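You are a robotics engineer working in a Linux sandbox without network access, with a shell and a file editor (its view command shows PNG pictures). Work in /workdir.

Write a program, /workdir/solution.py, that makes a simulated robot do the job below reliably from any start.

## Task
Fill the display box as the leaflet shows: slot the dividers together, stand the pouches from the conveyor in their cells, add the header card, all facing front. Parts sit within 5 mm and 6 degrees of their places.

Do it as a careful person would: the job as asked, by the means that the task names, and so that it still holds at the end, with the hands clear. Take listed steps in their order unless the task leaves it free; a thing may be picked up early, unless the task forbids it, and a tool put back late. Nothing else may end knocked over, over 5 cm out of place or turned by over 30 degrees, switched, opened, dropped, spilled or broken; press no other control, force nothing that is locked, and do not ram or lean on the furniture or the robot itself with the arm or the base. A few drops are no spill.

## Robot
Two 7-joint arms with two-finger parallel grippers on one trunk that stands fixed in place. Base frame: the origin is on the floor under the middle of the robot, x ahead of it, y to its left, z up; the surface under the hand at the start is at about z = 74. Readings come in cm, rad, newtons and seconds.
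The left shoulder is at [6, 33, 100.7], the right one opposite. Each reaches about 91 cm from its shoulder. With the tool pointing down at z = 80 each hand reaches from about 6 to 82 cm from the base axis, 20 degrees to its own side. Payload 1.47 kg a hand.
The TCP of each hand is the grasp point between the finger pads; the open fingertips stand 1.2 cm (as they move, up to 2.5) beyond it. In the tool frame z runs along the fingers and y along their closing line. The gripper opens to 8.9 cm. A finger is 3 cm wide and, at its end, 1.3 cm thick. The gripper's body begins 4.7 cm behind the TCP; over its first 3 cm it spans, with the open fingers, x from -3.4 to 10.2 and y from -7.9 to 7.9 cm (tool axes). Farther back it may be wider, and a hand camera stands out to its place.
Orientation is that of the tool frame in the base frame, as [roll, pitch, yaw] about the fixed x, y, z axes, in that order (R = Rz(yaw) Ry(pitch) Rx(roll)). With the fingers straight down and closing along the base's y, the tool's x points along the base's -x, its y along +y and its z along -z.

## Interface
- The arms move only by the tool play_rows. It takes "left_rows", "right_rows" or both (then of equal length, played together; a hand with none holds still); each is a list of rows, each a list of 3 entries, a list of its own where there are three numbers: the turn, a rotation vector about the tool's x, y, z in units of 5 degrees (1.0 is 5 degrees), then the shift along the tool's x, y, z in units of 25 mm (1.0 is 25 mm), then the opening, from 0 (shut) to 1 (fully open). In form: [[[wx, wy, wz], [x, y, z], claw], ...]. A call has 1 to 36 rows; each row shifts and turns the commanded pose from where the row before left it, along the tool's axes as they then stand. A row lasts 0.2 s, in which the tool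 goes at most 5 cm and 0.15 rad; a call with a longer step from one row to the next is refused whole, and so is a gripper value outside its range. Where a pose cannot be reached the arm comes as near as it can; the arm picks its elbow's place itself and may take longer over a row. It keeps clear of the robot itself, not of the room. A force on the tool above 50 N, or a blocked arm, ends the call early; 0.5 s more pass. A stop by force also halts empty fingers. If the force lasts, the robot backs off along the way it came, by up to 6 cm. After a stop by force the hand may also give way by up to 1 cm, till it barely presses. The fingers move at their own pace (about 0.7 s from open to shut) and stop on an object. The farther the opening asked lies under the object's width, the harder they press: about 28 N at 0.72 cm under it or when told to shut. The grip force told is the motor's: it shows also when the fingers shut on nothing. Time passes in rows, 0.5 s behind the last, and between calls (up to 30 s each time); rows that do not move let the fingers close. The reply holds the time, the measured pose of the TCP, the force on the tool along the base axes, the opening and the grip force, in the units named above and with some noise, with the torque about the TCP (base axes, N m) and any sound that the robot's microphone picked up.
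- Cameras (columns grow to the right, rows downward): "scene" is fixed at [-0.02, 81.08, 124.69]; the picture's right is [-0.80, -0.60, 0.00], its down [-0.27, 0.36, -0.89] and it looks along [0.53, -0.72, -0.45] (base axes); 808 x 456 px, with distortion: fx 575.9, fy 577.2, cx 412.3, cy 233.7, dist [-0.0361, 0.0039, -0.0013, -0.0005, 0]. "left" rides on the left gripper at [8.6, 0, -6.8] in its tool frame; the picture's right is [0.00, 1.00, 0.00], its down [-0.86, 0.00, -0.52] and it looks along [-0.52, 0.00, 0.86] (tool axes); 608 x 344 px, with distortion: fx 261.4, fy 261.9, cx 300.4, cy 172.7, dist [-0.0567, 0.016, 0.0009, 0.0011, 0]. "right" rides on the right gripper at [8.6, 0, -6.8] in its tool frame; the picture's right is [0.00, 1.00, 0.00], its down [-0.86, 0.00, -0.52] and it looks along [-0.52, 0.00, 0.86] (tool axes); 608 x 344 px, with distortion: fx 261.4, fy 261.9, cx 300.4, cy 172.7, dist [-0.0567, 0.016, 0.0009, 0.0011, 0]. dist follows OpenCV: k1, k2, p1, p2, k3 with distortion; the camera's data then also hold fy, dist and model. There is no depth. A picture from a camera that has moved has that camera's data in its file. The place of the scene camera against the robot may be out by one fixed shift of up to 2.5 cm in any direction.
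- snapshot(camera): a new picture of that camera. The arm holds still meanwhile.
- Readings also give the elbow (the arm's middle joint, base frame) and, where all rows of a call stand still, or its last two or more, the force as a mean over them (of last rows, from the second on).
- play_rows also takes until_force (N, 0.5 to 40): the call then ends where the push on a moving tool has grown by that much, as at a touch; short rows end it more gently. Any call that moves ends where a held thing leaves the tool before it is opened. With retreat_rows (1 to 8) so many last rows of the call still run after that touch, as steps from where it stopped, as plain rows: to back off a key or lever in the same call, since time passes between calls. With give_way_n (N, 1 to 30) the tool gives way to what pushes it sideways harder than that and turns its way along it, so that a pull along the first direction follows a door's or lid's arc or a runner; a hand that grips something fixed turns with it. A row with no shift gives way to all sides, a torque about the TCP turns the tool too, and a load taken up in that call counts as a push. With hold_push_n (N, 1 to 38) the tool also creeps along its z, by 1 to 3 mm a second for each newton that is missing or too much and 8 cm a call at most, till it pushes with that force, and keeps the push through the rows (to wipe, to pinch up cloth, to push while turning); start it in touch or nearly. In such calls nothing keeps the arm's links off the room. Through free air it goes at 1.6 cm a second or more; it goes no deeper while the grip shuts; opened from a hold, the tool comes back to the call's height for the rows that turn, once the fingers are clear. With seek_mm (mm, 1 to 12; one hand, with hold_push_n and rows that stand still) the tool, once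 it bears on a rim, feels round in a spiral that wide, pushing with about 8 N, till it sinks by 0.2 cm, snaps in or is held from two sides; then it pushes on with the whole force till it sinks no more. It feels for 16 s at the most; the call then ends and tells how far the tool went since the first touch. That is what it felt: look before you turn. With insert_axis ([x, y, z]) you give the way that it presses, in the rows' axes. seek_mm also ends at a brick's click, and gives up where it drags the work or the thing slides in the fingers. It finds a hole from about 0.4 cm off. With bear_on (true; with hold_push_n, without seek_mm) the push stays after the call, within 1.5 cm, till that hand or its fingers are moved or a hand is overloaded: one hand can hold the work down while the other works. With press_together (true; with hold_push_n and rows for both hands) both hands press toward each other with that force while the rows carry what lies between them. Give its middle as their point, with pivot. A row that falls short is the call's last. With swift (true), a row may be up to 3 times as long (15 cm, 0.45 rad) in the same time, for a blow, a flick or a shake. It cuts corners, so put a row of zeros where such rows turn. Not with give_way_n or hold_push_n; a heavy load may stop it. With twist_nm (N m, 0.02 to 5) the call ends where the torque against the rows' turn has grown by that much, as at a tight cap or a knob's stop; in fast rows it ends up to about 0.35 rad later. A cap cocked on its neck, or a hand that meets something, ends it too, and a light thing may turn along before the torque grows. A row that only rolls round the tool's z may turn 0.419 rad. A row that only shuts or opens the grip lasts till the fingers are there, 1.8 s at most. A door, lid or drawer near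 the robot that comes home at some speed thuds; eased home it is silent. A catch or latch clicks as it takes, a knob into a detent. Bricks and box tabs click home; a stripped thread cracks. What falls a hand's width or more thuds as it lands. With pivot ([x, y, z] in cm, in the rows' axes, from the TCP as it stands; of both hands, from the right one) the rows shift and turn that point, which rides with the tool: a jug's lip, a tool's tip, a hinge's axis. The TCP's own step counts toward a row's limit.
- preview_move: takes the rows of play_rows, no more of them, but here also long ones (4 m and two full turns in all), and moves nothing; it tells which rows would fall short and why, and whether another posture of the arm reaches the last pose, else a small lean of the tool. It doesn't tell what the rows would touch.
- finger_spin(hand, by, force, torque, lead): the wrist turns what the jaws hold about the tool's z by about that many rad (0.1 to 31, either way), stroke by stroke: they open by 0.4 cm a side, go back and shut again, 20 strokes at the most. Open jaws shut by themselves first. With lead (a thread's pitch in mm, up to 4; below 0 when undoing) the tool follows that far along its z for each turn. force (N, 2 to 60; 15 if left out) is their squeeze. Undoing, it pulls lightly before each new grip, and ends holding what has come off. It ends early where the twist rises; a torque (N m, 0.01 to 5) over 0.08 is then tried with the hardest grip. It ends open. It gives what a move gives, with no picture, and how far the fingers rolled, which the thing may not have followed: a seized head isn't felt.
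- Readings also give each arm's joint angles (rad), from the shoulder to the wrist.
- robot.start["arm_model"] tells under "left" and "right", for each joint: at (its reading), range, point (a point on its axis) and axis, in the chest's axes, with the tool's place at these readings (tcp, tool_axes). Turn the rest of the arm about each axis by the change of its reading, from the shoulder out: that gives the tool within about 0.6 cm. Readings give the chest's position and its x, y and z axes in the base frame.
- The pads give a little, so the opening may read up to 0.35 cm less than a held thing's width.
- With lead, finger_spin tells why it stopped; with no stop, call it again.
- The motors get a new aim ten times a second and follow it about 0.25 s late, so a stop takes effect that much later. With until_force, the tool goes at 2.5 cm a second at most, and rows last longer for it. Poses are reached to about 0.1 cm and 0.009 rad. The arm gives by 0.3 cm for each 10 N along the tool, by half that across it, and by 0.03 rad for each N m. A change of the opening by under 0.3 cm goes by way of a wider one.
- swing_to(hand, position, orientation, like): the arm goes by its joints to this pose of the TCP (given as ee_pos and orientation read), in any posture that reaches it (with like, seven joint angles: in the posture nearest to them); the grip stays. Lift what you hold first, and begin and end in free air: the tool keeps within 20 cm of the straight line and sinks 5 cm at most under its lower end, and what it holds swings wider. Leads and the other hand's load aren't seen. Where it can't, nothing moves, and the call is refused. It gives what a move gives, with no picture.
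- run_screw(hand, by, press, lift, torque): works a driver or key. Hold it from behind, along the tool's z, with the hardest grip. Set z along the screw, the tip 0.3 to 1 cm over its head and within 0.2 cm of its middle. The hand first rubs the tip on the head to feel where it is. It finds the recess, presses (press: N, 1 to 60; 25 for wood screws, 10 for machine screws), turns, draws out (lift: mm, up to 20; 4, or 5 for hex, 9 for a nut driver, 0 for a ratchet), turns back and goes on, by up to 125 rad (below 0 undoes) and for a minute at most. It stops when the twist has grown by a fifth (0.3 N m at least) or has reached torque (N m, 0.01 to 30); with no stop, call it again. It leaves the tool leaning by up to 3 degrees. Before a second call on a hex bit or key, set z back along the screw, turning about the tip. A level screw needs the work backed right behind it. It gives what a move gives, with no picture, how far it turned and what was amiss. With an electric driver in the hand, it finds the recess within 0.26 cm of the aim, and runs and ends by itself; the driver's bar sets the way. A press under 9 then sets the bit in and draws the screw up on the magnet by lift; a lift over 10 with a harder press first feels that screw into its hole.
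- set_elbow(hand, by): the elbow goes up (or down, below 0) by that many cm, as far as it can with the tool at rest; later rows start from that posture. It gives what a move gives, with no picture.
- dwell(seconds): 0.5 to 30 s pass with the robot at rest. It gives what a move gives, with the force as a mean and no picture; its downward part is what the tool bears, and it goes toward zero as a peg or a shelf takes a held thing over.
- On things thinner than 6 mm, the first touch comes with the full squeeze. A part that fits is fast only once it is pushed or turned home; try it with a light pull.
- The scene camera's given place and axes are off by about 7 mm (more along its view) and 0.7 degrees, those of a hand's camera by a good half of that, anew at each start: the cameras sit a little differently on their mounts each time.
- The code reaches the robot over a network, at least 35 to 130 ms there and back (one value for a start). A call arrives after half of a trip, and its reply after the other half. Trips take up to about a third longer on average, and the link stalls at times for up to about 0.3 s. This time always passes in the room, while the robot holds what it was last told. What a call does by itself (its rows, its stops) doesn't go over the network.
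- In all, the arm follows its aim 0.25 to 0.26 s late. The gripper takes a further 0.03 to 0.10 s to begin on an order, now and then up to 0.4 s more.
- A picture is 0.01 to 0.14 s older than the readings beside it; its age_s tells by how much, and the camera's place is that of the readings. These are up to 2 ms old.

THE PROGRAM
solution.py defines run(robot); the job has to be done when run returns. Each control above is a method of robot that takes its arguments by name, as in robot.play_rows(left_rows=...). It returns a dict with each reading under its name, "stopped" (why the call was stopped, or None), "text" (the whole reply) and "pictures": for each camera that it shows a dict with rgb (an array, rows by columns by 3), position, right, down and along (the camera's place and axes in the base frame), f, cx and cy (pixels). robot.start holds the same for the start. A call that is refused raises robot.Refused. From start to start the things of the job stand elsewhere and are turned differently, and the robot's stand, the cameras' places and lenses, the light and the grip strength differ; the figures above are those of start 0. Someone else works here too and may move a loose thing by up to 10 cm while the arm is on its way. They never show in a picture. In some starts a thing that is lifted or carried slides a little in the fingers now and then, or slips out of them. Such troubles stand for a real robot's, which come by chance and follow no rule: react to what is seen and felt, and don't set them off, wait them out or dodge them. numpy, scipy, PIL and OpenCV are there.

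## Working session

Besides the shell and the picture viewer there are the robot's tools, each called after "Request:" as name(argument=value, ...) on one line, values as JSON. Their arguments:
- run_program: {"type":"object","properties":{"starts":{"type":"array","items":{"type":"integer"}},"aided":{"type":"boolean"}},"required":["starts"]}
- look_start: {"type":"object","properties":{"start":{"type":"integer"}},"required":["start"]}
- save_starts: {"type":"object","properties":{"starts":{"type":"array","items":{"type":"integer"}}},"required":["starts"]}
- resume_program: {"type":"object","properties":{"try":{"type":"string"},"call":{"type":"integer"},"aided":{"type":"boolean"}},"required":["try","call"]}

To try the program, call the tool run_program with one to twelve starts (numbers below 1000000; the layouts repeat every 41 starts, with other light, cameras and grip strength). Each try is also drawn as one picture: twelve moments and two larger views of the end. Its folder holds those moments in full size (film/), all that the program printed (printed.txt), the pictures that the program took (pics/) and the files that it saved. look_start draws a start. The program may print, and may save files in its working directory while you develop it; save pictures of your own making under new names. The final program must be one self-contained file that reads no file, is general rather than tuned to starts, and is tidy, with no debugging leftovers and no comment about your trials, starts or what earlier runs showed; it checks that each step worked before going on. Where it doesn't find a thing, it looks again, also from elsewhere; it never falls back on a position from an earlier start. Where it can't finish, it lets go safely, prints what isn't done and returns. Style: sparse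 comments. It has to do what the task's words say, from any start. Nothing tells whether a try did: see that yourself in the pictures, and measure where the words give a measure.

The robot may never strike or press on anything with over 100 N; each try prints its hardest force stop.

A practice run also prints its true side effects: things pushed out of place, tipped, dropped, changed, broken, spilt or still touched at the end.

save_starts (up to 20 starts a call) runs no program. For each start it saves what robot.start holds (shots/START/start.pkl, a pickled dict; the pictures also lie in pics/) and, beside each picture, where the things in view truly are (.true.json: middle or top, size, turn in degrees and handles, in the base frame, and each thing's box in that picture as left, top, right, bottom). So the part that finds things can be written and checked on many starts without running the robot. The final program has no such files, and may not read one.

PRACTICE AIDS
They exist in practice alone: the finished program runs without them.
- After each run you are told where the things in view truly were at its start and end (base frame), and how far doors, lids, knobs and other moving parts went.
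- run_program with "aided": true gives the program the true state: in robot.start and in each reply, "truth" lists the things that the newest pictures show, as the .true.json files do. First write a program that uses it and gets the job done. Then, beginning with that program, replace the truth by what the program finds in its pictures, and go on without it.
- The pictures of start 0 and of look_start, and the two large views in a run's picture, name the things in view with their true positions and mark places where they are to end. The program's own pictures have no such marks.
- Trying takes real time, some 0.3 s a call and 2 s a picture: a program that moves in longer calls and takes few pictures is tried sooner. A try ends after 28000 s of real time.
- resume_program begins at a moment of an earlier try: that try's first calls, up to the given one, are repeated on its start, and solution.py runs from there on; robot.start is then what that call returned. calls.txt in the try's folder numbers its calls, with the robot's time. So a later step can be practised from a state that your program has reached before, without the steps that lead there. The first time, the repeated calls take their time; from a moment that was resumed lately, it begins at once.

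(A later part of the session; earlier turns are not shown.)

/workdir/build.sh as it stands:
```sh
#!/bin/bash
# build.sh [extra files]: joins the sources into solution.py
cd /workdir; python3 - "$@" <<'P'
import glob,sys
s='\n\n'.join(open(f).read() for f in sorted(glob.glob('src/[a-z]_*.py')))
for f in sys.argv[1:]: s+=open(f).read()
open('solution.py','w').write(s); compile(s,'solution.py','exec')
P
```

```bash
cd /workdir && cat src/e_plan.py src/f_job.py
```

```text
MARGIN = 1.3


def clearance(blocks, poses, obstacles):
    poses = np.reshape(poses, (-1, 6))
    return blocks.room(poses[:, :3], attitude(poses), obstacles)


class Router:
    """Free ways for the hand's blocks from start to end. toll(points) makes some places dearer."""

    def __init__(self, arm, start, end, blocks, obstacles, toll=None):
        self.arm, self.ends, self.blocks, self.obstacles = arm, np.array([start, end]), blocks, obstacles
        self.room = clearance(blocks, self.ends, obstacles)
        self.strain = max(0, arm.strain(self.ends).max() + 0.3)
        self.toll = toll or (lambda points: np.ones(points.shape[:-1]))

    def allows(self, poses, gaps):
        """Near an end that is itself tight, the way may be as tight."""
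        away = np.linalg.norm(poses[..., None, :3] - self.ends[:, :3], axis=-1)
        needed = self.room - 0.1 + np.clip(0.3 - self.room, 0, 0.3 * away) + 0.15 * np.maximum(away - 8, 0)
        ok = gaps >= np.minimum(needed.min(-1), MARGIN)
        if ok.any():
            ok[ok] = self.arm.strain(poses[ok]) <= self.strain
        return ok

    def is_free(self, a, b):
        poses = between(a, b, 1.2, 5)
        return self.allows(poses, clearance(self.blocks, poses, self.obstacles)).all()

    def free_points(self, ticks, angles):
        points = lattice(ticks)
        gaps = self.blocks.placed(np.zeros(3), attitude(angles)).gap_field(self.obstacles, ticks)
        return self.allows(np.concatenate([points, np.broadcast_to(angles, points.shape)], -1), gaps)

    def cheapest(self, spare):
        """Through a grid: at the first attitude, then turning on the spot, then at the last one."""
        low, high = self.ends[:, :3].min(0) - [spare + 4, spare, 0], self.ends[:, :3].max(0) + [spare / 2, spare, spare + 4]
        ticks = [np.union1d(np.arange(low[k] + 0.01, high[k], 1.7), self.ends[:, k]) for k in range(3)]
        points = lattice(ticks)
        free = np.array([self.free_points(ticks, end[3:]) for end in self.ends])
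        nodes = np.full(free.shape, -1)
        nodes[free] = np.arange(free.sum())
        poses = np.concatenate([np.c_[points[f], np.tile(end[3:], (f.sum(), 1))] for f, end in zip(free, self.ends)])
        turning = free[:, ::2, ::2, ::2].all(0)
        for pose in between(np.r_[0, 0, 0, self.ends[0, 3:]], np.r_[0, 0, 0, self.ends[1, 3:]], 1, 15)[:-1]:
            turning &= self.free_points([t[::2] for t in ticks], pose[3:])
        links = [nodes[:, ::2, ::2, ::2][:, turning]]
        for step in list(itertools.product((-1, 0, 1), repeat=3))[:13]:
            pair = np.array([nodes[(..., *(slice(max(s * d, 0), min(s * d, 0) or None) for d in step))] for s in (1, -1)])
            links.append(pair[:, (pair >= 0).all(0)])
        a, b = np.concatenate(links, 1)
        costs = np.linalg.norm(poses[a, :3] - poses[b, :3], axis=1) * self.toll(poses[:, :3])[a] + 1e-3
        first, node = (nodes[(e, *(np.searchsorted(ticks[k], self.ends[e, k]) for k in range(3)))] for e in (0, 1))
        before = dijkstra(coo_matrix((costs, (a, b)), (len(poses),) * 2), False, first, return_predecessors=True)[1]
        path = []
        while node >= 0:
            path.insert(0, node)
            node = before[node]
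        return poses[path] if path[:1] == [first] else None

    def price(self, poses):
        return np.linalg.norm(np.diff(poses[:, :3], axis=0), axis=1) @ self.toll(poses[1:, :3])

    def corners(self):
        """The way as a few straight legs, or None."""
        if self.is_free(*self.ends):
            return [self.ends[1]]
        path = next((path for path in map(self.cheapest, (9, 22)) if path is not None), None)
        if path is None:
            return None
        corners, i = [], 0
        while i < len(path) - 1:
            i = next((j for j in range(len(path) - 1, i + 1, -1)
                      if self.price(np.vstack([path[i], between(path[i], path[j], 1.7, 360)])) < 1.1 * self.price(path[i:j + 1]) + 1
                      and self.is_free(path[i], path[j])), i + 1)
            corners.append(path[i])
        return corners


def viewpoints(arm, thing, distances, obstacles, screens, unlike, rng):
    """Poses from which the arm's camera shows the thing well, and not as the pictures in unlike do: (merit, pose)."""
    n = 700
    R = attitude(np.c_[rng.uniform(0, 360, n), rng.uniform(-28, 30, n), np.zeros(n)])
    sight = unit(np.c_[np.full(n, -0.35), rng.uniform(-0.7, 0.7, n), np.ones(n)]) * rng.uniform(*distances, (n, 1))
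    poses = arm.poses(thing.p - (R @ (arm.camera + sight)[..., None])[..., 0], R)
    poses = poses[(arm.strain(poses) < -0.5) & (arm.posture(poses)[0] < 40)]
    if len(poses):
        poses = poses[clearance(hand_blocks(FULL_OPEN), poses, obstacles) > MARGIN + 0.3]
    if not len(poses):
        return []
    R = attitude(poses)
    eyes = poses[:, :3] + R @ arm.camera
    k = rng.permutation(len(thing.point))[:48]
    rays = thing.world(thing.point[k]) - eyes[:, None]
    distance, rays = np.linalg.norm(rays, axis=2), unit(rays)
    q = rays @ R
    framed = (q[..., 0] < -0.02 * q[..., 2]) & (q[..., 0] > -0.78 * q[..., 2]) & (np.abs(q[..., 1]) < q[..., 2] - 0.4 * q[..., 0])
    shown = framed & (screens.hit(eyes[:, None], rays) > distance - 0.9)
    size = shown * thing.area[k] * np.maximum(-(rays * (thing.normal[k] @ thing.R.T)).sum(2), 0) / distance
    merit = np.log(size.sum(1) + 1e-3) + 4 * framed.mean(1) - 0.15 * np.maximum(arm.strain(poses) + 3, 0)
    merit -= 0.01 * np.linalg.norm(poses[:, :3] - arm.aim[:3], axis=1) + 0.002 * np.abs(poses[:, 3:] - arm.aim[3:]).sum(1)
    for picture in unlike:
        merit -= 2 * np.exp(-(1 - unit(eyes - thing.p) @ unit(picture.frame()[0] - thing.p)) / 0.15)
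    return [(merit[k], poses[k]) for k in np.argsort(-merit)[:5]]


class Grasps:
    """Poses of the tool in a part's own frame, from rows of (p, R, cost), and the width that the fingers then hold.

    openings: those to come with, widest first. plunge: how much deeper to go, till the fingertips touch.
    """

    def __init__(self, rows, width, openings, plunge=0.0):
        self.p, self.R, self.cost = (np.array(column) for column in zip(*rows))
        self.width, self.openings, self.plunge = width, openings, plunge

    def __getitem__(self, k):
        some = copy.copy(self)
        some.p, some.R, some.cost = self.p[k], self.R[k], self.cost[k]
        return some

    def frames(self, p, R):
        return p + (R @ self.p[..., None])[..., 0], R @ self.R

    def poses(self, arm, p, R):
        return arm.poses(*self.frames(p, R))

    def opening(self, p, R, obstacles, margin=0.2):
        """For each, the widest opening with which the hand can come to the part there; 0 if there is none."""
        p, R = self.frames(p, R)
        shut = hand_blocks(self.width).room(p, R, obstacles) > margin - 0.18
        return shut * np.max([w * (np.min([hand_blocks(w).room(p - d * R[..., 2], R, obstacles) for d in (0, 2, 4)], 0) > margin)
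                              for w in self.openings], 0)


def pinch(point, inward, tilt, yaw, depth):
    """The tool's pose with its fingers on both faces, that deep over the edge at point; inward is an angle from down."""
    R = turn("x", inward) @ attitude([yaw, tilt, 0])
    depth -= np.sin(np.radians(abs(tilt)))
    return point - turn("x", inward) @ UP * depth / 2 + R[:, 2] * (depth / 2 / np.cos(np.radians(tilt)) - finger_tip(0)), R


def top_pinches(thing):
    """The grasps with which a part goes into its place."""
    pouch = thing.kind == "pouch"
    sides = (0, -1.7, 1.7) if pouch else np.arange(-2, 3) * ROW_PITCH
    rows = [(*pinch(np.array([0, y, thing.half[2]]), 0, tilt, yaw, depth), 0.05 * abs(tilt) + 2 * bool(y) + 0.1 * abs(y) + 3 - depth)
            for y, tilt, yaw, depth in itertools.product(sides, range(-35, 36, 5), (90, 270), (1.55,) if pouch else (3.2, 1.9))
            if abs(y) < thing.half[1] - 1.5]
    return Grasps(rows, 0.3, (3.5, 2.2) if pouch else (2.0, 1.4))


def edge_pinches(thing):
    """The fingers on both faces: anywhere round a card's edge, or on a corner of a pouch's seal."""
    _, y, z = thing.half
    if thing.kind == "pouch":
        spots = [((0, s * y, z + 0.1), -90 * s) for s in (-1, 1)] + [((0, s * (y - 0.6), z), 0) for s in (-1, 1)]
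    else:
        spots = [((0, u, s * z), 90 - 90 * s) for s in (-1, 1) for u in np.linspace(0.8 - y, y - 0.8, 9)]
        spots += [((0, s * y, v), -90 * s) for s in (-1, 1) for v in np.linspace(0.8 - z, z - 0.8, int(z))]
    rows = [(*pinch(np.array(point), inward, tilt, yaw, depth), 0.03 * abs(tilt) + 0.1 * np.linalg.norm(point) + 3 - depth)
            for (point, inward), tilt, yaw, depth
            in itertools.product(spots, range(-60, 61, 15), (90, 270), (1.7,) if thing.kind == "pouch" else (3, 1.7))]
    return Grasps(rows, 0.3, (3.5, 2.2, 1.4))


def clamps(width, closing, spots, depths, openings, plunge=0.0):
    """The fingers on two opposite sides of a part that is that wide along its closing axis, from all round."""
    base = {"x": turn("z", 90), "y": EYE3, "z": turn("x", 90)}[closing]
    rows = []
    for spot, depth, flip, angle in itertools.product(spots, depths, (0, 180), range(0, 360, 15)):
        R = base @ turn("y", angle) @ turn("z", flip)
        if not plunge or abs(R[0, 2]) > (0.99 if depth < 0.5 else 0.7):
            rows.append((spot + R[:, 2] * (depth - finger_tip(width)), R, 3 - depth + 0.1 * np.linalg.norm(spot)))
    return Grasps(rows, width, openings, plunge)


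def rescue_grasps(thing):
    """Sets of grasps for a part that has fallen."""
    sets = [edge_pinches(thing)]
    if thing.kind == "pouch":
        sets.append(clamps(6.6, "y", [z * UP for z in (-3, -1, 1)], (0.1, 0.6, 1.5), (FULL_OPEN, 7.8)))
        sets.append(clamps(3.2, "x", [-3.2 * UP], (0.4, 1.5), (5.5, 4.4)))
    elif "divider" in thing.kind:
        spots = [y * EYE3[1] for y in np.linspace(1 - thing.half[1], thing.half[1] - 1, 11)]
        sets.append(clamps(2 * thing.half[2], "z", spots, (-0.35, 0.3, 1.2), (6.8, 6.2), 0.8))
    return [grasps[wrist_blocks(grasps.width).room(grasps.p, grasps.R, thing.blocks) > 0.3] for grasps in sets]
class Stuck(Exception):
    """The job can't go on."""


CALIBRATION_POSES = [(0, -3, 18, 90, 0), (0, 8, 21, 90, 5), (-2, 0, 23, 180, 22), (0, -8, 21, 270, 5), (0, 3, 18, 270, 0)]


class Workplace:
    """What stands where, and the arms that go and look."""

    def __init__(self, robot):
        self.robot, self.rng = robot, np.random.default_rng(0)
        self.arms = [Arm(robot, "left"), Arm(robot, "right")]
        self.arm = None
        self.box, self.fixtures = make_box(), make_fixtures()
        self.cards = [make_divider(kind) for kind in ("long divider", "short divider") for _ in range(2)] + [make_header()]
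        self.pouches = [make_pouch(flavour) for flavour in FLAVOURS for _ in range(3)]
        self.unsurveyed = Blocks.spanning((10.5, 25.5, -62, 52, 0, 17), (4, 8, 17, 44, 0, 19), (-7, 7, 17, 44, 0, 6.5),
                                          (-5, 5, -35, -19, 0, 6.5))
        self.strayed = []

    def others(self, thing=None):
        return [t for t in (self.box, *self.fixtures, *self.cards, *self.pouches) if t is not thing and t.p is not None]

    def partner(self, arm):
        return self.arms[arm is self.arms[0]]

    def holder(self):
        return next((arm for arm in self.arms if arm.load), None)

    def surroundings(self, thing, hands=()):
        """All but the thing, with those of these hands that hold something."""
        return Blocks.joined([t.solid() for t in self.others(thing)] + [arm.solid() for arm in hands if arm.load])

    def obstacles(self, arm, but=None):
        sets = [self.surroundings(but), self.partner(arm).solid()]
        if self.box.p is not None:
            sets.append(self.unsurveyed.placed(self.box.p, self.box.R))
        return Blocks.joined(sets)

    def picture_of(self, arm, shot):
        fingers = finger_blocks(float(arm.read("width"))).placed(*arm.frame())
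        return Picture(shot, arm.mount, Blocks.joined([fingers, self.partner(arm).solid()]))

    def snap(self, arm, subject=None):
        """A new picture; other pouches that it doesn't show where they should be are noted."""
        picture = self.picture_of(arm, self.robot.snapshot(camera=arm.name)["pictures"][arm.name])
        for pouch in self.pouches:
            if pouch.p is not None and pouch not in (subject, *(a.load for a in self.arms)) and pouch not in self.strayed:
                due, share = agreement(pouch, [picture], self.others(pouch))
                if due > 500 and share < 0.3:
                    self.strayed.append(pouch)
        return picture

    def travel(self, arm, goal):
        """Takes the empty hand to the goal."""
        for _ in range(3):
            if abs(arm.roll() - arm.posture(arm.aim)[1]) > 14 and clearance(hand_blocks(arm.opening), arm.aim, self.obstacles(arm)) > 1:
                arm.last = self.robot.set_elbow(hand=arm.name, by=30 if arm.read("elbow")[2] > arm.shoulder[2] - 10 else 50)
            blocks = Blocks.joined([hand_blocks(arm.opening), finger_blocks(float(arm.read("width")))])
            corners = Router(arm, arm.aim, goal, blocks, self.obstacles(arm)).corners()
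            if corners is None:
                return False
            if arm.move(*corners):
                return True
        return False

    def park(self, arm):
        rest = np.array([36, arm.side * 56, 110, 180 + arm.side * 30, 0, 0], float)
        if np.linalg.norm(arm.aim[:3] - rest[:3]) > 3 and not self.travel(arm, rest):
            raise Stuck(f"the {arm.name} arm can't get out of the way")

    def use(self, arm):
        self.arm = arm
        if self.partner(arm).load is None:
            self.park(self.partner(arm))

    def let_go(self, arm, opening):
        arm.load = None
        arm.grip(opening)
        arm.move(backed(arm.aim, 4.5), step=1.5)

    def look(self, thing, unlike=(), distances=None, arms=None):
        """Goes where the thing shows well and takes a picture. Gives a list with that picture, if any."""
        distances = distances or (19, 17 + 1.5 * thing.radius)
        screens = self.surroundings(thing, self.arms)
        options = []
        for arm in arms or [arm for arm in self.arms if not arm.load]:
            obstacles = Blocks.joined([screens, thing.solid(), self.unsurveyed.placed(self.box.p, self.box.R)])
            options += [(merit - 0.5 * (arm is not self.arm), pose, arm)
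                        for merit, pose in viewpoints(arm, thing, distances, obstacles, screens, unlike, self.rng)]
        for _, pose, arm in sorted(options, key=lambda option: -option[0]):
            self.use(arm)
            arm.opening = FULL_OPEN
            if self.travel(arm, pose):
                return [self.snap(arm, thing)]
        return []

    def find_box(self):
        pictures = [self.picture_of(arm, self.robot.start["pictures"][arm.name]) for arm in self.arms]
        lookouts = [(arm, [x, arm.side * y, 114, 180, 30, 0]) for x, y in ((38, 22), (50, 35)) for arm in self.arms]
        while True:
            R = turn("z", self.rng.uniform(-40, 40, 3000))
            found = Evidence(self.box, pictures, []).search(
                R, np.full(len(R), TABLE), lambda p: np.hypot(p[:, 0] - 45, p[:, 1]) < 45, [1.5, 1.5, 0, 0, 0, 8], self.rng)
            if found:
                _, self.box.p, self.box.R = found[0]
                due, share = agreement(self.box, pictures, [])
                if due > 6000 and share > 0.9:
                    return self.fit_box(pictures, [2, 2, 0.003, 0.003, 0.003, 5])
            self.box.p = None
            if not lookouts:
                raise Stuck("the box is not in sight")
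            arm, pose = lookouts.pop(0)
            self.travel(arm, np.array(pose, float))
            pictures.append(self.snap(arm))

    def fit_box(self, pictures, slack, **options):
        share = refine(self.box, pictures, [t for t in self.others(self.box) if t not in self.fixtures], slack, **options)
        for fixture in self.fixtures:
            fixture.p, fixture.R = self.box.p, self.box.R
        return share

    def calibrate(self, arm):
        """Pictures of the box from all round, which tell how this camera sits on its mount."""
        self.use(arm)
        arm.opening, pictures = FULL_OPEN, []
        for x, y, z, yaw, tilt in CALIBRATION_POSES[::arm.side]:
            pose = arm.poses(self.box.world(np.array([x, y, z])), self.box.R @ attitude([yaw, tilt, 0]))
            while arm.strain(pose) > -1.5 and pose[0] > 25:
                pose[:2] += unit(arm.shoulder[:2] - pose[:2])
            if self.travel(arm, pose):
                pictures.append(self.snap(arm))
        return pictures

    def survey(self):
        """Finds the box, the cameras' corrections and every part."""
        self.find_box()
        stations = {self.arms[1]: [(18, -12), (18, -40), (0, -27)], self.arms[0]: [(18, 13), (18, 38), (-1, 30)]}
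        boxed, pictures = [], []
        for arm in stations:
            boxed += self.calibrate(arm)
            share = self.fit_box(boxed, [1, 1, 0.003, 0.003, 0.003, 2], mounts=[a.mount for a in self.arms], reaches=(14, 8, 4, 2.5, 2.5))
            if share < 0.6:
                raise Stuck("the box can't be measured")
            pictures += self.scan(stations[arm], [], [arm])
        pictures += [boxed[k] for k in (1, 3, -4, -2)]
        for _ in range(3):
            for thing in self.cards[::-1][:1] + self.cards[:4] + self.pouches:
                if thing.p is None:
                    self.find_delivered(thing, pictures)
            missing = [t for t in self.cards + self.pouches if t.p is None]
            if not missing:
                self.unsurveyed = Blocks.spanning()
                return
            for arm in stations:
                pictures += self.scan(stations[arm], pictures, [arm])
        raise Stuck(f"a {missing[0].name} is not in sight")

    def scan(self, spots, unlike, arms=None):
        """A wide picture of each spot (x, y in the box's frame)."""
        probe, pictures = make_pouch("red"), []
        for x, y in spots:
            probe.p = self.box.world(np.array([x, y, 5.5 + BELT_TOP * (x > 12)]))
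            probe.R = turn("y", 60)
            pictures += self.look(probe, unlike, (30, 36), arms)
        return pictures

    def find_delivered(self, thing, pictures):
        """Finds a pouch that stands on the belt, or a card that stands in a rack."""
        def within(p):
            x, y = self.box.local(p)[:, :2].T
            return (np.abs(x - BELT_MIDDLE) < 7) & (np.abs(y) < 70) if pouch else (np.abs(x) < 11) & (np.abs(np.abs(y) - 35) < 17)

        pouch, n = thing.kind == "pouch", 2500
        R = self.box.R @ turn("z", self.rng.uniform(-180, 180, n) if pouch else self.rng.normal(0, 2, n))
        level = self.box.p[2] + (BELT_TOP if pouch else RACK_FLOOR)
        freedom = [1, 1, 0, 0, 0, 30] if pouch else [0.8, 1.5, 0, 0, 0, 2]
        evidence = Evidence(thing, pictures, self.others(thing))
        for _, thing.p, thing.R in evidence.search(R, np.full(n, level), within, freedom, self.rng, keep=5)[:2]:
            if self.confirm(thing, pictures, thing.play):
                return
        thing.p = None

    def confirm(self, thing, pictures, slack):
        """Fits a pose that is about right, turns the part round if its print or slots say so, and tells whether all agrees."""
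        others = self.others(thing)
        edges = refine(thing, pictures, others, slack)
        if thing.kind == "pouch":
            R, match = thing.R, likelihood(thing, pictures, others)
            thing.R = R @ turn("z", 180)
            if likelihood(thing, pictures, others) < match + 50:
                thing.R = R
        elif "divider" in thing.kind and slots_shown(thing, pictures) < -0.8:
            thing.R = thing.R @ turn("y", 180)
        due, share = agreement(thing, pictures, others)
        return due > 150 and share > 0.62 and edges > 0.4

    def has_stayed(self, thing, picture):
        """Whether a picture from straight above the part still shows it where it was."""
        others = self.others(thing)
        due, share = agreement(thing, [picture], others)
        if (np.abs(self.box.local(thing.p)[:2]) < [8, 13]).all():
            return due < 300 or share > 0.3
        shifts = lattice([np.linspace(-3, 3, 9)] * 2 + [[0]]).reshape(-1, 3)
        scores = Evidence(thing, [picture], others).score(thing.p + shifts, np.tile(thing.R, (len(shifts), 1, 1)))
        return due < 300 or share > 0.55 and scores[np.linalg.norm(shifts, axis=1) < 1.2].max() > scores.max() - 1

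    def locate(self, thing):
        """Looks closely at where the part should be, and searches if it isn't there. Gives the pictures."""
        before, pictures = (thing.p, thing.R), []
        if thing in self.strayed:
            self.strayed.remove(thing)
        for _ in range(2):
            pictures += self.look(thing, pictures)
        if self.is_upright(thing) and self.confirm(thing, pictures, thing.play):
            return pictures
        thing.p, thing.R = before
        if self.pin_down(thing, pictures, before[1]):
            return pictures
        thing.p, thing.R = before
        return self.hunt(thing, pictures)

    def is_upright(self, thing):
        return not self.holder() and thing.R[2, 2] > (0.9999 if thing.kind == "pouch" else 0.99)

    def hunt(self, thing, pictures):
        """Searches for a part, lying or standing, in widening circles round its last known place."""
        if self.holder():
            self.holder().play([self.holder().aim])
            if not self.holder().has_lost():
                raise Stuck(f"a {thing.name} can't be seen in the hand")
            self.let_go(self.holder(), FULL_OPEN)
        last = thing.p, thing.R
        x, y, z = self.box.local(thing.p)
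        rounds = [[(x, y)] * 2, [(x, y - 14), (x, y + 14), (x - 12, y), (x + 10, y)],
                  [(u, v) for u in (20, -2) for v in (-45, -15, 15, 45)]]
        for spots in rounds:
            thing.p = None
            self.unsurveyed = Blocks.spanning((x - 12, x + 12, y - 12, y + 12, 0, min(z + thing.half[2], 18)))
            for spot in spots:
                pictures = pictures + self.scan([spot], pictures[-2:])
            self.unsurveyed = Blocks.spanning()
            for score, thing.p, thing.R in self.search(thing, pictures, last)[:2]:
                if score < 12:
                    break
                close = self.look(thing)
                close += self.look(thing, close)
                if self.pin_down(thing, close + pictures[-3:], last[1]):
                    self.strayed = [t for t in self.strayed if t is not thing]
                    return close
                pictures = pictures + close
        thing.p, thing.R = last
        raise Stuck(f"a {thing.name} is not in sight")

    def search(self, thing, pictures, last):
        def within(p):
            return ((self.box.local(p) > [-13, -70, -1]) & (self.box.local(p) < [45, 65, 7.5 + thing.half[2]])).all(1)

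        n, rng = 3000, self.rng
        lying = turn("y", rng.choice([-1, 1], n) * (99 if thing.kind == "pouch" else 90))
        R = np.concatenate([turn("z", rng.uniform(0, 360, n)), turn("z", rng.uniform(0, 360, n)) @ lying,
                            Rot.random(n, rng).as_matrix(), last[1] @ spun(rng.normal(0, 4, (n // 3, 3)))])
        levels = TABLE + rng.choice([0, 0, FLOOR, BELT_TOP, BELT_TOP, 2.7], len(R))
        return Evidence(thing, pictures, self.others(thing)).search(rng.permutation(R), levels, within, [1, 1, 1, 14, 14, 14], rng)

    def pin_down(self, thing, pictures, likely):
        """Settles which way round a roughly found part is and fits it; tells whether all agrees."""
        evidence = Evidence(thing, pictures, self.others(thing))
        R = np.array([thing.R @ spun(180 * axis) for axis in (np.zeros(3), *EYE3)] * 2)
        p, R, scores = evidence.climb(np.tile(thing.p, (8, 1)), R, [0.9, 0.9, 0.9, 12, 12, 12], self.rng, rounds=20)
        thing.p, thing.R = p[scores.argmax()], R[scores.argmax()]
        if "divider" in thing.kind and thing.R[:, 2] @ likely[:, 2] < 0:
            thing.R = thing.R @ turn("y", 180)
        if not self.confirm(thing, pictures, ANYHOW):
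            return False
        foot = thing.p[2] - thing.half[2] - TABLE
        level = min((0, FLOOR, BELT_TOP if thing.kind == "pouch" else RACK_FLOOR), key=lambda z: abs(z - foot))
        if thing.R[2, 2] > 0.996 and abs(foot - level) < 0.5 and not self.holder():
            thing.p[2], thing.R = TABLE + level + thing.half[2], turn("z", np.degrees(np.arctan2(thing.R[1, 0], thing.R[0, 0])))
            return self.confirm(thing, pictures, thing.play)
        return True
```

```bash
cd /workdir && cat src/g_job.py; cat dev/hook.py dev/inject.py dev/cfg.py dev/log.sh dev/brief.sh dev/sub.py
```

```text
Plan = collections.namedtuple("Plan", "cost arm grasp coming going goal put")


class Job(Workplace):
    def assign(self):
        """Gives each part its place in the box's frame, and the order of the leaflet."""
        def across(thing):
            return self.box.local(thing.p)

        longs, shorts = (sorted(self.cards[k:k + 2], key=lambda t: across(t)[0]) for k in (0, 2))
        for k, sign in enumerate((1, -1)):
            longs[k].place = np.array([sign * ROW_PITCH / 2, 0, FLOOR + 2.75]), EYE3
            shorts[k].place = np.array([0, sign * COLUMN_PITCH / 2, FLOOR + 2.75]), turn("z", 90)
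        rows = [[], [], []]
        for column, flavour in enumerate(FLAVOURS):
            same = sorted((t for t in self.pouches if flavour in t.colours), key=lambda t: -across(t)[1])
            for row, pouch in enumerate(same):
                pouch.place = np.array([(1 - row) * ROW_PITCH, (1 - column) * COLUMN_PITCH, FLOOR + 5.5]), EYE3
                rows[row].append(pouch)
        for thing in self.cards + self.pouches:
            thing.home = thing.p, thing.R
        header = self.cards[4]
        header.place = np.array([BACK_FACE - 0.25, 0, FLOOR + 9]), EYE3
        return longs + shorts + [t for row in rows for t in sorted(row, key=lambda t: abs(across(t)[1]))] + [header]

    def goals(self, thing):
        """The part's place in the base frame; a divider may go either way round."""
        p, R = self.box.world(thing.place[0]), self.box.R @ thing.place[1]
        return [(p, R), (p, R @ turn("z", 180))] if "divider" in thing.kind else [(p, R)]

    def in_place(self, thing, within):
        return any(np.linalg.norm(thing.p - p) < within and angle_between(thing.R, R) < 11 * within for p, R in self.goals(thing))

    def endings(self, thing, arm):
        """The grasps with which this arm can put the part in its place: (grasps, costs, openings, goal) for each way round."""
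        grasps, rise = top_pinches(thing), self.entry(thing)[0][0][2] + 2
        for goal in self.goals(thing):
            going = grasps.opening(*goal, self.surroundings(thing))
            cost = grasps.cost + arm.effort(grasps.poses(arm, *goal), rise)
            able = (going > 0) & np.isfinite(cost)
            if able.any():
                yield grasps[able], cost[able], np.minimum(going[able], 2.2), goal

    def beginnings(self, thing, arm, grasps, whim):
        """For each grasp, the cost of taking the part with it, and the opening to come with."""
        cost = arm.effort(grasps.poses(arm, thing.p, thing.R)) + 0.5 * (arm is not self.arm)
        coming, able = np.zeros(len(cost)), np.isfinite(cost)
        coming[able] = grasps[able].opening(thing.p, thing.R, self.surroundings(thing, self.arms))
        return np.where(coming > 0, cost + whim * self.rng.random(len(cost)), np.inf), coming

    def direct_plan(self, thing, whim):
        """The easiest way to take the part and put it in its place with one hand. whim varies the choice."""
        plans = []
        for arm in (arm for arm in self.arms if not arm.load):
            for grasps, ending, going, goal in self.endings(thing, arm):
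                cost, coming = self.beginnings(thing, arm, grasps, whim)
                cost += ending + 0.003 * np.abs(grasps.poses(arm, *goal) - grasps.poses(arm, thing.p, thing.R))[:, 3:].sum(1)
                k = cost.argmin()
                plans += [Plan(cost[k], arm, grasps[k], coming[k], going[k], goal, self.insert)] * bool(np.isfinite(cost[k]))
        return min(plans, key=lambda plan: plan.cost, default=None)

    def meeting_effort(self, arm, poses):
        """As the arm's effort, for a tool that has to come from its own side."""
        return arm.effort(poses) + 8 * np.maximum(0.4 + arm.side * attitude(poses)[..., 1, 2], 0)

    def offers(self, thing, arm):
        """Free poses, low and not over the box, in which the arm could hold a part out to the other one; and their costs."""
        n = 5000
        p = self.rng.uniform([-8, -40, 10], [22, 40, 30], (n, 3))
        poses = arm.poses(self.box.world(p), attitude(self.rng.uniform([0, -65, -65], [360, 65, 65], (n, 3))))
        cost = self.meeting_effort(arm, poses) + 0.12 * p[:, 2] + 2 * ((p[:, 0] < 13) & (np.abs(p[:, 1]) < 18))
        best = np.argsort(cost)[:900]
        best = best[clearance(hand_blocks(FULL_OPEN), poses[best], self.surroundings(thing)) > 1.9]
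        return poses[best], cost[best]

    def first_grasps(self, thing, arm, whim):
        """The best ways to pick up a fallen part, as (cost, grasp, opening)."""
        if arm.load:
            R = arm.hold[1].T
            return [(0, Grasps([(-R @ arm.hold[0], R, 0)], arm.held_width, ())[0], arm.held_width + 1.5)]
        ways = []
        for grasps in rescue_grasps(thing):
            cost, coming = self.beginnings(thing, arm, grasps, whim)
            cost += grasps.cost
            ways += [(cost[k], grasps[k], coming[k]) for k in np.argsort(cost)[:16] if np.isfinite(cost[k])]
        return ways

    def relay_plan(self, thing, whim):
        """A way to pick the part up with one hand and hold it out so that the other can put it in its place."""
        plans, fixed = [], self.surroundings(thing)
        for arm in self.arms:
            taker, (poses, offering) = self.partner(arm), self.offers(thing, arm)
            endings = list(self.endings(thing, taker))
            for cost, grasp, opening in self.first_grasps(thing, arm, whim):
                R = attitude(poses) @ grasp.R.T
                p = poses[:, :3] - R @ grasp.p
                free = thing.blocks.room(p, R, fixed) > 1.9
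                p, R, cost = p[free], R[free], cost + offering[free]
                for seconds, ending, _, _ in endings:
                    apart = seconds.opening(np.zeros(3), EYE3, hand_blocks(opening).placed(grasp.p, grasp.R), 0.6) > 0
                    for k in [k for k in np.argsort(ending) if apart[k]][:18:3]:
                        total = cost + ending[k] + self.meeting_effort(taker, seconds[k].poses(taker, p, R))
                        best = np.argsort(total)[:25]
                        best = best[total[best] < min((plan.cost for plan in plans), default=np.inf)]
                        plans += [Plan(total[i], arm, grasp, opening, opening, (p[i], R[i]), self.offer)
                                  for i in best[seconds[k].opening(p[best], R[best], fixed, 1.5) > 0]]
        return min(plans, key=lambda plan: plan.cost, default=None)

    def take(self, thing, pictures, plan):
        """Comes up to the part, looks once more and grips it. A hand that held it out lets go."""
        arm, grasp = plan.arm, plan.grasp
        self.use(arm)
        arm.opening = plan.coming
        planned = grasp.poses(arm, thing.p, thing.R)
        if not self.travel(arm, backed(planned, 4)):
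            return False
        close = self.snap(arm, thing)
        if not self.has_stayed(thing, close):
            return False
        if thing.kind != "pouch":
            refine(thing, pictures + [close], self.others(thing), 0.5 * (thing.play if self.is_upright(thing) else ANYHOW))
        pose = grasp.poses(arm, thing.p, thing.R)
        if np.abs(pose - planned)[:3].max() > 1.2 or not arm.move(backed(pose, 3), pose, step=0.6, until_force=5):
            arm.move(backed(arm.aim, 3))
            return False
        arm.settle(pose, 0.12)
        if grasp.plunge:
            arm.move(backed(arm.aim, -grasp.plunge), step=0.1, until_force=4)
        arm.held_width = arm.grip(0)
        if not max(0.1, grasp.width - 2) < arm.held_width < grasp.width + 0.9:
            self.let_go(arm, plan.coming)
            return False
        p, R = arm.frame()
        offset = (thing.p - p) @ R
        offset[1] = -(grasp.p @ grasp.R)[1]
        giver = self.holder()
        arm.load, arm.hold = thing, (offset, grasp.R.T)
        if giver:
            self.let_go(giver, giver.held_width + 1.5)
            self.park(giver)
        return True

    def follow_load(self, arm):
        p, R = arm.frame()
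        arm.load.p, arm.load.R = p + R @ arm.hold[0], R @ arm.hold[1]

    def holding_at(self, arm, p, R):
        """The tool's pose that has its load at this pose."""
        tool = R @ arm.hold[1].T
        return arm.poses(p - tool @ arm.hold[0], tool)

    def carry(self, arm, goal):
        """Lifts the load clear and takes it to the goal, low over what is beneath."""
        def toll(p):
            x, _, z = np.moveaxis(self.box.local(p - tool_above), -1, 0)
            return 1 + 0.25 * np.maximum(z - BELT_TOP * (x > 15), 0)

        thing = arm.load
        self.follow_load(arm)
        tool_above = arm.frame()[0] - [*thing.p[:2], thing.world(thing.hull)[:, 2].min()]
        load, obstacles = thing.blocks.placed(*arm.hold), self.obstacles(arm, thing)
        lifts = np.array([raised(arm.aim, h) for h in np.arange(1.5, 12, 0.5)])
        room = np.minimum(clearance(load, lifts, obstacles), MARGIN) - 0.1 * np.arange(len(lifts)) / 2
        lifted = lifts[room.argmax()]
        corners = Router(arm, lifted, goal, Blocks.joined([hand_blocks(float(arm.read("width"))), load]), obstacles, toll).corners()
        return corners is not None and arm.move(lifted, step=1) and arm.move(*corners, step=2.5)

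    def lower(self, arm, seat, steps, force):
        """Down to the seat by way of these offsets, steering as it goes. Gives the height at which it was stopped."""
        for offset in steps:
            step = 0.15 if offset[2] < 0.5 else 0.5
            if not arm.move(seat + np.r_[self.box.R @ offset, 0, 0, 0], step=step, until_force=force):
                break
        return arm.measured()[2] - seat[2]

    def entry(self, thing):
        """The way into the place, as offsets in the box's frame, and the force that ends it."""
        if thing.kind == "pouch":
            return [(0, 0, z) for z in (7, 5.8, 3.5, 1.3, -0.6)], 3
        if thing.kind == "header card":
            return [(-0.5, 0, 8.6), (-0.5, 0, 7.2), (-0.4, 0, 6.3), (0.25, 0, 6.1), (0.22, 0, 4), (0.05, 0, 1.5), (0, 0, -0.5)], 8
        return [(0, 0, z) for z in (7, 6.2, 5.4, 4.6, 3.8, 1.2, -0.5)], 10

    def insert(self, arm, goal):
        """Takes the load to its place and lowers it in; where it catches on the way in, tries a little to the side."""
        thing, (steps, force) = arm.load, self.entry(arm.load)
        way = min(range(len(self.goals(thing))), key=lambda k: angle_between(self.goals(thing)[k][1], goal[1]))
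        if not self.carry(arm, self.holding_at(arm, goal[0] + self.box.R @ steps[0], goal[1])):
            return False
        for attempt, nudge in enumerate([(0, 0), (0, 0), (0, 0.15), (0, -0.15), (0.15, 0), (-0.15, 0), (0, 0.3), (0, -0.3)]):
            if attempt < 2:
                self.follow_load(arm)
                self.fit_box([self.snap(arm)], [0.04, 0.04, 0.002, 0.002, 0.002, 0.1], reaches=(3, 2.5))
            p, R = self.goals(thing)[way]
            seat = self.holding_at(arm, p + R @ [*nudge, 0], R)
            hover = seat + np.r_[self.box.R @ steps[0], 0, 0, 0]
            arm.settle(hover)
            height = self.lower(arm, seat, steps[1:], force)
            if arm.has_lost() or height < 1.5:
                return not arm.has_lost()
            arm.move(np.r_[arm.aim[:2], hover[2], arm.aim[3:]], hover, step=1)
        return False

    def stand(self, arm, goal):
        """Takes the load to a free spot and lowers it till it touches."""
        if not self.carry(arm, self.holding_at(arm, goal[0] + 2 * UP, goal[1])):
            return False
        seat = self.holding_at(arm, *goal)
        arm.settle(raised(seat, 2), 0.2)
        return self.lower(arm, seat, [(0, 0, 0.8), (0, 0, -1)], 3) < 1.5 and not arm.has_lost()

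    def press_home(self, arm, thing):
        """Presses on a divider's top edge with shut fingers; true if the edge is as low as it should be."""
        touch = np.r_[self.goals(thing)[0][0] + (thing.half[2] + finger_tip(0)) * UP, arm.aim[3], 0, 0]
        arm.opening = 0
        arm.move(np.r_[touch[:2], arm.aim[2], touch[3:]])
        height = self.lower(arm, touch, [(0, 0, 1.6), (0, 0, 0.6), (0, 0, -0.8)], 8)
        arm.move(raised(touch, max(height, 0) + 3), step=1.5)
        return abs(height) < 0.3

    def offer(self, arm, goal):
        return self.carry(arm, self.holding_at(arm, *goal))

    def put_aside(self, arm):
        """Stands the load where it came from, or else on a free spot of the belt. Gives that pose, or None."""
        thing, n = arm.load, 200
        p = self.box.world(np.c_[np.full(n, BELT_MIDDLE), self.rng.uniform(-45, 40, n), np.full(n, BELT_TOP + thing.half[2])])
        spots = [thing.home, *zip(p, turn("z", self.rng.uniform(-60, 60, n)))]
        fixed, hand = self.surroundings(thing), hand_blocks(arm.held_width + 2)
        for spot in spots:
            pose = self.holding_at(arm, *spot)
            if (np.isfinite(arm.effort(pose)) and clearance(hand, pose, fixed)[0] > 0.2
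                    and thing.blocks.room(spot[0] + 2.5 * UP, spot[1], fixed)[0] > 0.3):
                return spot if self.stand(arm, spot) else None
        return None

    def bring(self, thing, plan):
        """Takes the gripped part to the plan's goal, or else puts it aside. Gives where it then is, if known."""
        arm, origin = plan.arm, (thing.p, thing.R)
        left_at = plan.goal if plan.put(arm, plan.goal) else None
        if left_at is None and not arm.has_lost():
            left_at = self.put_aside(arm)
        if left_at is None and not arm.has_lost():
            raise Stuck(f"a {thing.name} can't be put down")
        self.follow_load(arm)
        if left_at is plan.goal and plan.put == self.offer:
            return left_at
        if left_at is None and plan.put == self.insert:
            left_at = next((spot for spot in (plan.goal, origin) if np.linalg.norm((spot[0] - thing.p)[:2]) < 1.5), None)
        self.let_go(arm, plan.going)
        if left_at is not None:
            thing.p, thing.R = left_at
        return left_at

    def fit(self, thing):
        """Gets one part into its place, whatever it takes on the way."""
        pictures, misses = self.locate(thing), 0
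        for attempt in range(14):
            if self.in_place(thing, min(0.28 + 0.03 * attempt, 0.4)):
                return
            while self.strayed and not self.holder():
                self.locate(self.strayed[0])
            plan = self.direct_plan(thing, misses) or self.relay_plan(thing, misses)
            if plan is None:
                raise Stuck(f"a {thing.name} can't be reached")
            if not plan.arm.load and not self.take(thing, pictures, plan):
                pictures, misses = self.locate(thing), misses + 1
                continue
            left_at = self.bring(thing, plan)
            if left_at is plan.goal and plan.put == self.insert and "divider" in thing.kind:
                if self.press_home(plan.arm, thing):
                    return
                left_at = None
            pictures = self.hunt(thing, []) if left_at is None else self.locate(thing)
            if plan.arm.load:
                p, R = plan.arm.frame()
                plan.arm.hold = (thing.p - p) @ R, R.T @ thing.R
        raise Stuck(f"a {thing.name} won't go into its place")

    def run(self):
        self.survey()
        for thing in self.assign():
            self.fit(thing)
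            thing.done = True
        self.park(self.arm)


def run(robot):
    job = Job(robot)
    try:
        job.run()
    except Stuck as trouble:
        print("Stopped:", trouble)


# ---- development logging ----
import pickle, time as _time, traceback
np.set_printoptions(precision=2, suppress=True, linewidth=200)
class _Spy:
    def __init__(s, robot):
        s.r = robot; s.start = robot.start; s.Refused = robot.Refused; s.truth = []; s.t = 0; s.n = 0; s.np = 0; s.hooks = []
        s.note(robot.start)
    def note(s, r):
        s.truth = r.get('truth', s.truth); s.t = r.get('time', s.t)
    def __getattr__(s, k):
        def f(**kw):
            r = getattr(s.r, k)(**kw); s.n += 1; s.note(r)
            ex = [x for x in r['text'].split('\n') if x.startswith('heard')]
            if ex: _log('HEARD', ex)
            if k == 'snapshot':
                c = kw['camera']; shot = dict(r['pictures'][c]); rgb = shot.pop('rgb'); s.np += 1
                j = _S['job']; a = j.arms[c == 'right']
                cv2.imwrite(f'p{s.np:03d}.png', rgb[:, :, ::-1])
                pickle.dump(dict(shot=shot, truth=r.get('truth'), hand=c, mount=a.mount.copy(), frame=a.frame(), width=float(a.read('width')), call=s.n,
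                                 other=j.arms[c == 'left'].solid().__dict__, things=[(t.name, t.p, t.R) for t in [j.box] + j.cards + j.pouches]), open(f'p{s.np:03d}.pkl', 'wb'))
            if k == 'set_elbow': _log('elbow', kw, r[kw['hand'] + '_elbow'])
            return r
        return f
_S = {}
def _log(*a):
    r = _S['robot']; print(f'{r.t:6.1f} c{r.n} p{r.np}', *a)
_NAMES = {'long divider': 'long', 'short divider': 'short', 'header card': 'header', 'pouch': 'mini pouch', 'box': 'display box'}
def _true(t):
    c = [u for u in _S['robot'].truth if _NAMES[t.kind] in u['name']]
    if t.p is None or not c: return None
    p = t.p + ([.4, 0, 3.7] if t.kind == 'box' else 0)
    return min(c, key=lambda u: np.linalg.norm(p - u['centre'])), p
def _cmp(t):
    if t.p is None: return f'{t.name} None'
    yaw = np.degrees(np.arctan2(t.R[1, 1], t.R[0, 1])) - 180; tilt = np.degrees(np.arccos(np.clip(t.R[2, 2], -1, 1)))
    b = _S['job'].box
    s = f'{t.name} at {b.local(t.p).round(1) if t is not b else t.p} y{wrap(yaw):.0f} t{tilt:.0f}'
    r = _true(t)
    if r: u, p = r; s += f" ERR {p - u['centre']} dy{wrap(yaw - u['yaw']):.0f} T{u['tilt']}"
    return s
def _wrap(cls, name, after):
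    f = getattr(cls, name)
    def g(self, *a, **k):
        t0 = _time.process_time(); r = f(self, *a, **k); s = after(self, r, *a, **k)
        if s is not None: _log(name, s, f'[{_time.process_time() - t0:.1f}s]')
        return r
    setattr(cls, name, g)
def _play(a, r, poses, **k):
    j = np.degrees(a.read('joint angles')); sp, ro, be = a.posture(a.aim)
    if not r and 'left the tool' not in str(a.last['stopped']) and not ('until_force' in k and a.last['stopped']) or (abs(a.roll() - ro) > 25 and abs(a.roll()) > 140):
        return f"{a.name} {'ok' if r else 'FAIL'} {a.last['stopped']} want {poses[-1]} off {a.measured() - poses[-1]} spare {sp:.1f} roll {a.roll():.0f}/{ro:.0f} bend {j[5]:.0f}/{be:.0f}"
_wrap(Arm, 'play', _play)
_wrap(Workplace, 'fit_box', lambda j, r, P, s, **k: f"{r:.2f} {_cmp(j.box)} yaw {np.degrees(np.arctan2(j.box.R[1,0],j.box.R[0,0])):.2f}" + (f" {j.arms[0].mount} {j.arms[1].mount} doubt {j.box.doubt}" if 'mounts' in k else '') if len(P) > 1 else None)
_wrap(Workplace, 'find_delivered', lambda j, r, t, P: _cmp(t))
_wrap(Workplace, 'confirm', lambda j, r, t, P, *a: None if r else f'NO {_cmp(t)} {np.round(agreement(t, P, j.others(t)), 2)}')
_wrap(Workplace, 'locate', lambda j, r, t, *a: f'{_cmp(t)} doubt {t.doubt[[0,1,4,5]]}')
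def _odd(t):
    b = _S['job'].box; o = []
    for u in _S['robot'].truth:
        q = b.local(np.array(u['centre']))
        if _NAMES[t.kind] in u['name'] and (u['tilt'] > 4 or not any(v is not t and v.p is not None and np.linalg.norm(v.p - u['centre']) < 1 for v in _S['job'].cards + _S['job'].pouches)): o.append(f"{q.round(1)} y{u['yaw']:.0f} T{u['tilt']}")
    return o
_wrap(Workplace, 'search', lambda j, r, t, *a: ' | '.join(f'{s:.0f} {j.box.local(p).round(1)} t{np.degrees(np.arccos(R[2,2])):.0f}' for s, p, R in r[:2]) + f' TRUE {_odd(t)}')
_wrap(Workplace, 'has_stayed', lambda j, r, t, P: None if r else f'NO {_cmp(t)} {np.round(agreement(t, [P], j.others(t)), 2)}')
_wrap(Workplace, 'pin_down', lambda j, r, t, *a: f'{r} {_cmp(t)}')
_wrap(Workplace, 'travel', lambda j, r, a, g: None if r else f'NO {a.name} {a.aim} -> {g}')
_wrap(Workplace, 'look', lambda j, r, t, *a: None if r else f'NO {t.name}')
_wrap(Job, 'relay_plan', lambda j, r, t, w: f'{r and (round(r.cost,1), r.arm.name, r.grasp.width, r.grasp.poses(r.arm, t.p, t.R)[3:].round(), r.grasp.poses(r.arm, *r.goal).round(), r.grasp.p)}'.replace('array','').replace('np.float64',''))
_wrap(Job, 'put_aside', lambda j, r, a: f'{r and j.box.local(r[0])}')
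_wrap(Job, 'take', lambda j, r, t, P, p: f"{r} {p.arm.name} {p.arm.aim[3:].round()} {_cmp(t)} w{p.arm.held_width} {[t.name for t in j.strayed] or ''}")
def _held(j, a):
    j.follow_load(a); return f"{_cmp(a.load)} w{a.read('width')}"
_wrap(Job, 'carry', lambda j, r, a, g: f'{r} {_held(j, a)}')
_wrap(Job, 'lower', lambda j, r, a, *x: f"{r:.2f} F{a.read('wrist_force')} " + (_held(j, a) if a.load else ''))
_wrap(Arm, 'grip', lambda a, r, w: (_S.update(gt=_S['robot'].t, gp=a.aim.copy()) if w == 0 else None))
def _slip(a, r):
    if r and _S.get('said') != _S['gt']:
        _S['said'] = _S['gt']; return f"SLIP {a.load.name} after {_S['robot'].t - _S['gt']:.1f} s, moved {(a.measured() - _S['gp'])[:3]}"
_wrap(Arm, 'has_lost', _slip)
_wrap(Router, 'corners', lambda r, c: f'{[_S["job"].box.local(p[:3]).round().tolist() for p in [r.ends[0]] + c]}'.replace('.0', '') if c and r.arm.load and _S.get('routes') else None if c else f'NONE {r.ends} {r.room} {r.strain}')
_Job_init = Job.__init__
def _init(self, robot):
    _S['job'] = self; _Job_init(self, robot)
Job.__init__ = _init
_run = run
def run(robot):
    _S['robot'] = _Spy(robot)
    try:
        _run(_S['robot'])
    except Exception:
        traceback.print_exc(file=__import__('sys').stdout)
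    _log('END cpu', round(_time.process_time()))
    print(' ' * 2500)

# ---- practice only: let go on purpose during a carry ----
_CFG = dict(chance=0.5, only=None, salt=0, times=(2.0, 5.8), kinds='lsph')
_I = dict(rng=None, at=None, tried=set())
_carry = Job.carry
def _carry2(j, arm, goal):
    if _I['rng'] is None: _I['rng'] = np.random.default_rng([int(abs(v) * 100) for v in j.robot.start['left_ee_pos']] + [_CFG['salt']])
    if id(arm.load) not in _I['tried'] and arm.load.kind[0] in _CFG['kinds']:
        _I['tried'].add(id(arm.load))
        if _I['rng'].random() < _CFG['chance']: _I['at'] = _S['gt'] + _I['rng'].uniform(*_CFG['times'])
    r = _carry(j, arm, goal); _I['at'] = None
    return r
Job.carry = _carry2
def _rows(s, **kw):
    f = _Spy.__getattr__(s, 'play_rows'); key = [k for k in kw if k.endswith('_rows')][0]; rows = kw[key]
    if _I['at'] is not None and _I['at'] < s.t + .2 * len(rows) + .5:
        i = int(np.clip((_I['at'] - s.t) / .2 - 1, 0, min(30, len(rows) - 1))); _I['at'] = None; _log('DROP on purpose')
        f(**{key: rows[:i] + [[w, v, .13] for w, v, c in rows[i:i + 2]] + [[[0] * 3, [0] * 3, .13]] * 3})
        return dict(f(**{key: [[[0] * 3, [0] * 3, 0]]}), stopped='the held thing left the tool')
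    return f(**kw)
_Spy.play_rows = _rows
_fit = Job.fit
def _fit2(j, t):
    try: _fit(j, t); _log('FITTED', _cmp(t))
    except Stuck as e:
        _log('STUCK', e, _cmp(t))
        for a in j.arms:
            if a.load: j.let_go(a, 8.9)
        if 'divider' in t.kind and _CFG['only'] is None and _CFG.get('strict'): raise
Job.fit = _fit2
_assign = Job.assign
Job.assign = lambda j: [t for k, t in enumerate(_assign(j)) if _CFG['only'] is None or k in _CFG['only']]
_CFG.update(chance=1, only=[0,2,4,5,6])
#!/bin/bash
# log.sh run: the lines that tell of drops and recovery
for r in /workdir/runs/$1*; do echo "== $(basename $r)"; grep -v '^ *$' $r/printed.txt | grep -v " lower \| carry \| locate \|take True.* w0\.[23][0-9]* *\[\|find_delivered\| elbow \|fit_box\|DROP on${X:+\|$X}" | sed 's/doubt.*\] \[/[/; s/ \[[0-9.]*s\]$//; s/  */ /g; s/ divider at//; s/ pouch at//; s/^ *[0-9.]* c[0-9]* //; s/\[ /[/g' | cut -c1-${W:-170} | tail -${N:-45}; done
#!/bin/bash
# brief.sh run: only the unusual lines
for r in /workdir/runs/$1*; do echo "== $(basename $r)"; grep -v '^ *$' $r/printed.txt | grep -v ' lower \| carry True\| locate \|take True\|find_delivered\| elbow \|fit_box\|left the tool' | cut -c1-${2:-220} | tail -${3:-25}; done
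def sub(f,*pairs):
    f='/workdir/'+f; s=open(f).read()
    for a,b in pairs:
        assert s.count(a)==1,(f,a,s.count(a)); s=s.replace(a,b)
    open(f,'w').write(s)
def cut(f,a,b,new=''):
    f='/workdir/'+f; s=open(f).read(); i=s.index(a); j=s.index(b,i) if b else len(s); open(f,'w').write(s[:i]+new+s[j:])
```

```bash
cd /workdir && ./build.sh dev/hook.py && cat dev/mk.sh && ls runs | tail -5
```

```text
#!/bin/bash
timeout 560 python3 /workdir/dev/mock.py "$@" 2>&1 | grep -v ' lower \|^ *$' | sed 's/doubt.*\] \[/[/; s/  */ /g' | cut -c1-${W:-200} | uniq | tail -${N:-22}
015_start6
016_start0
016_start6
017_start14
017_start15
```

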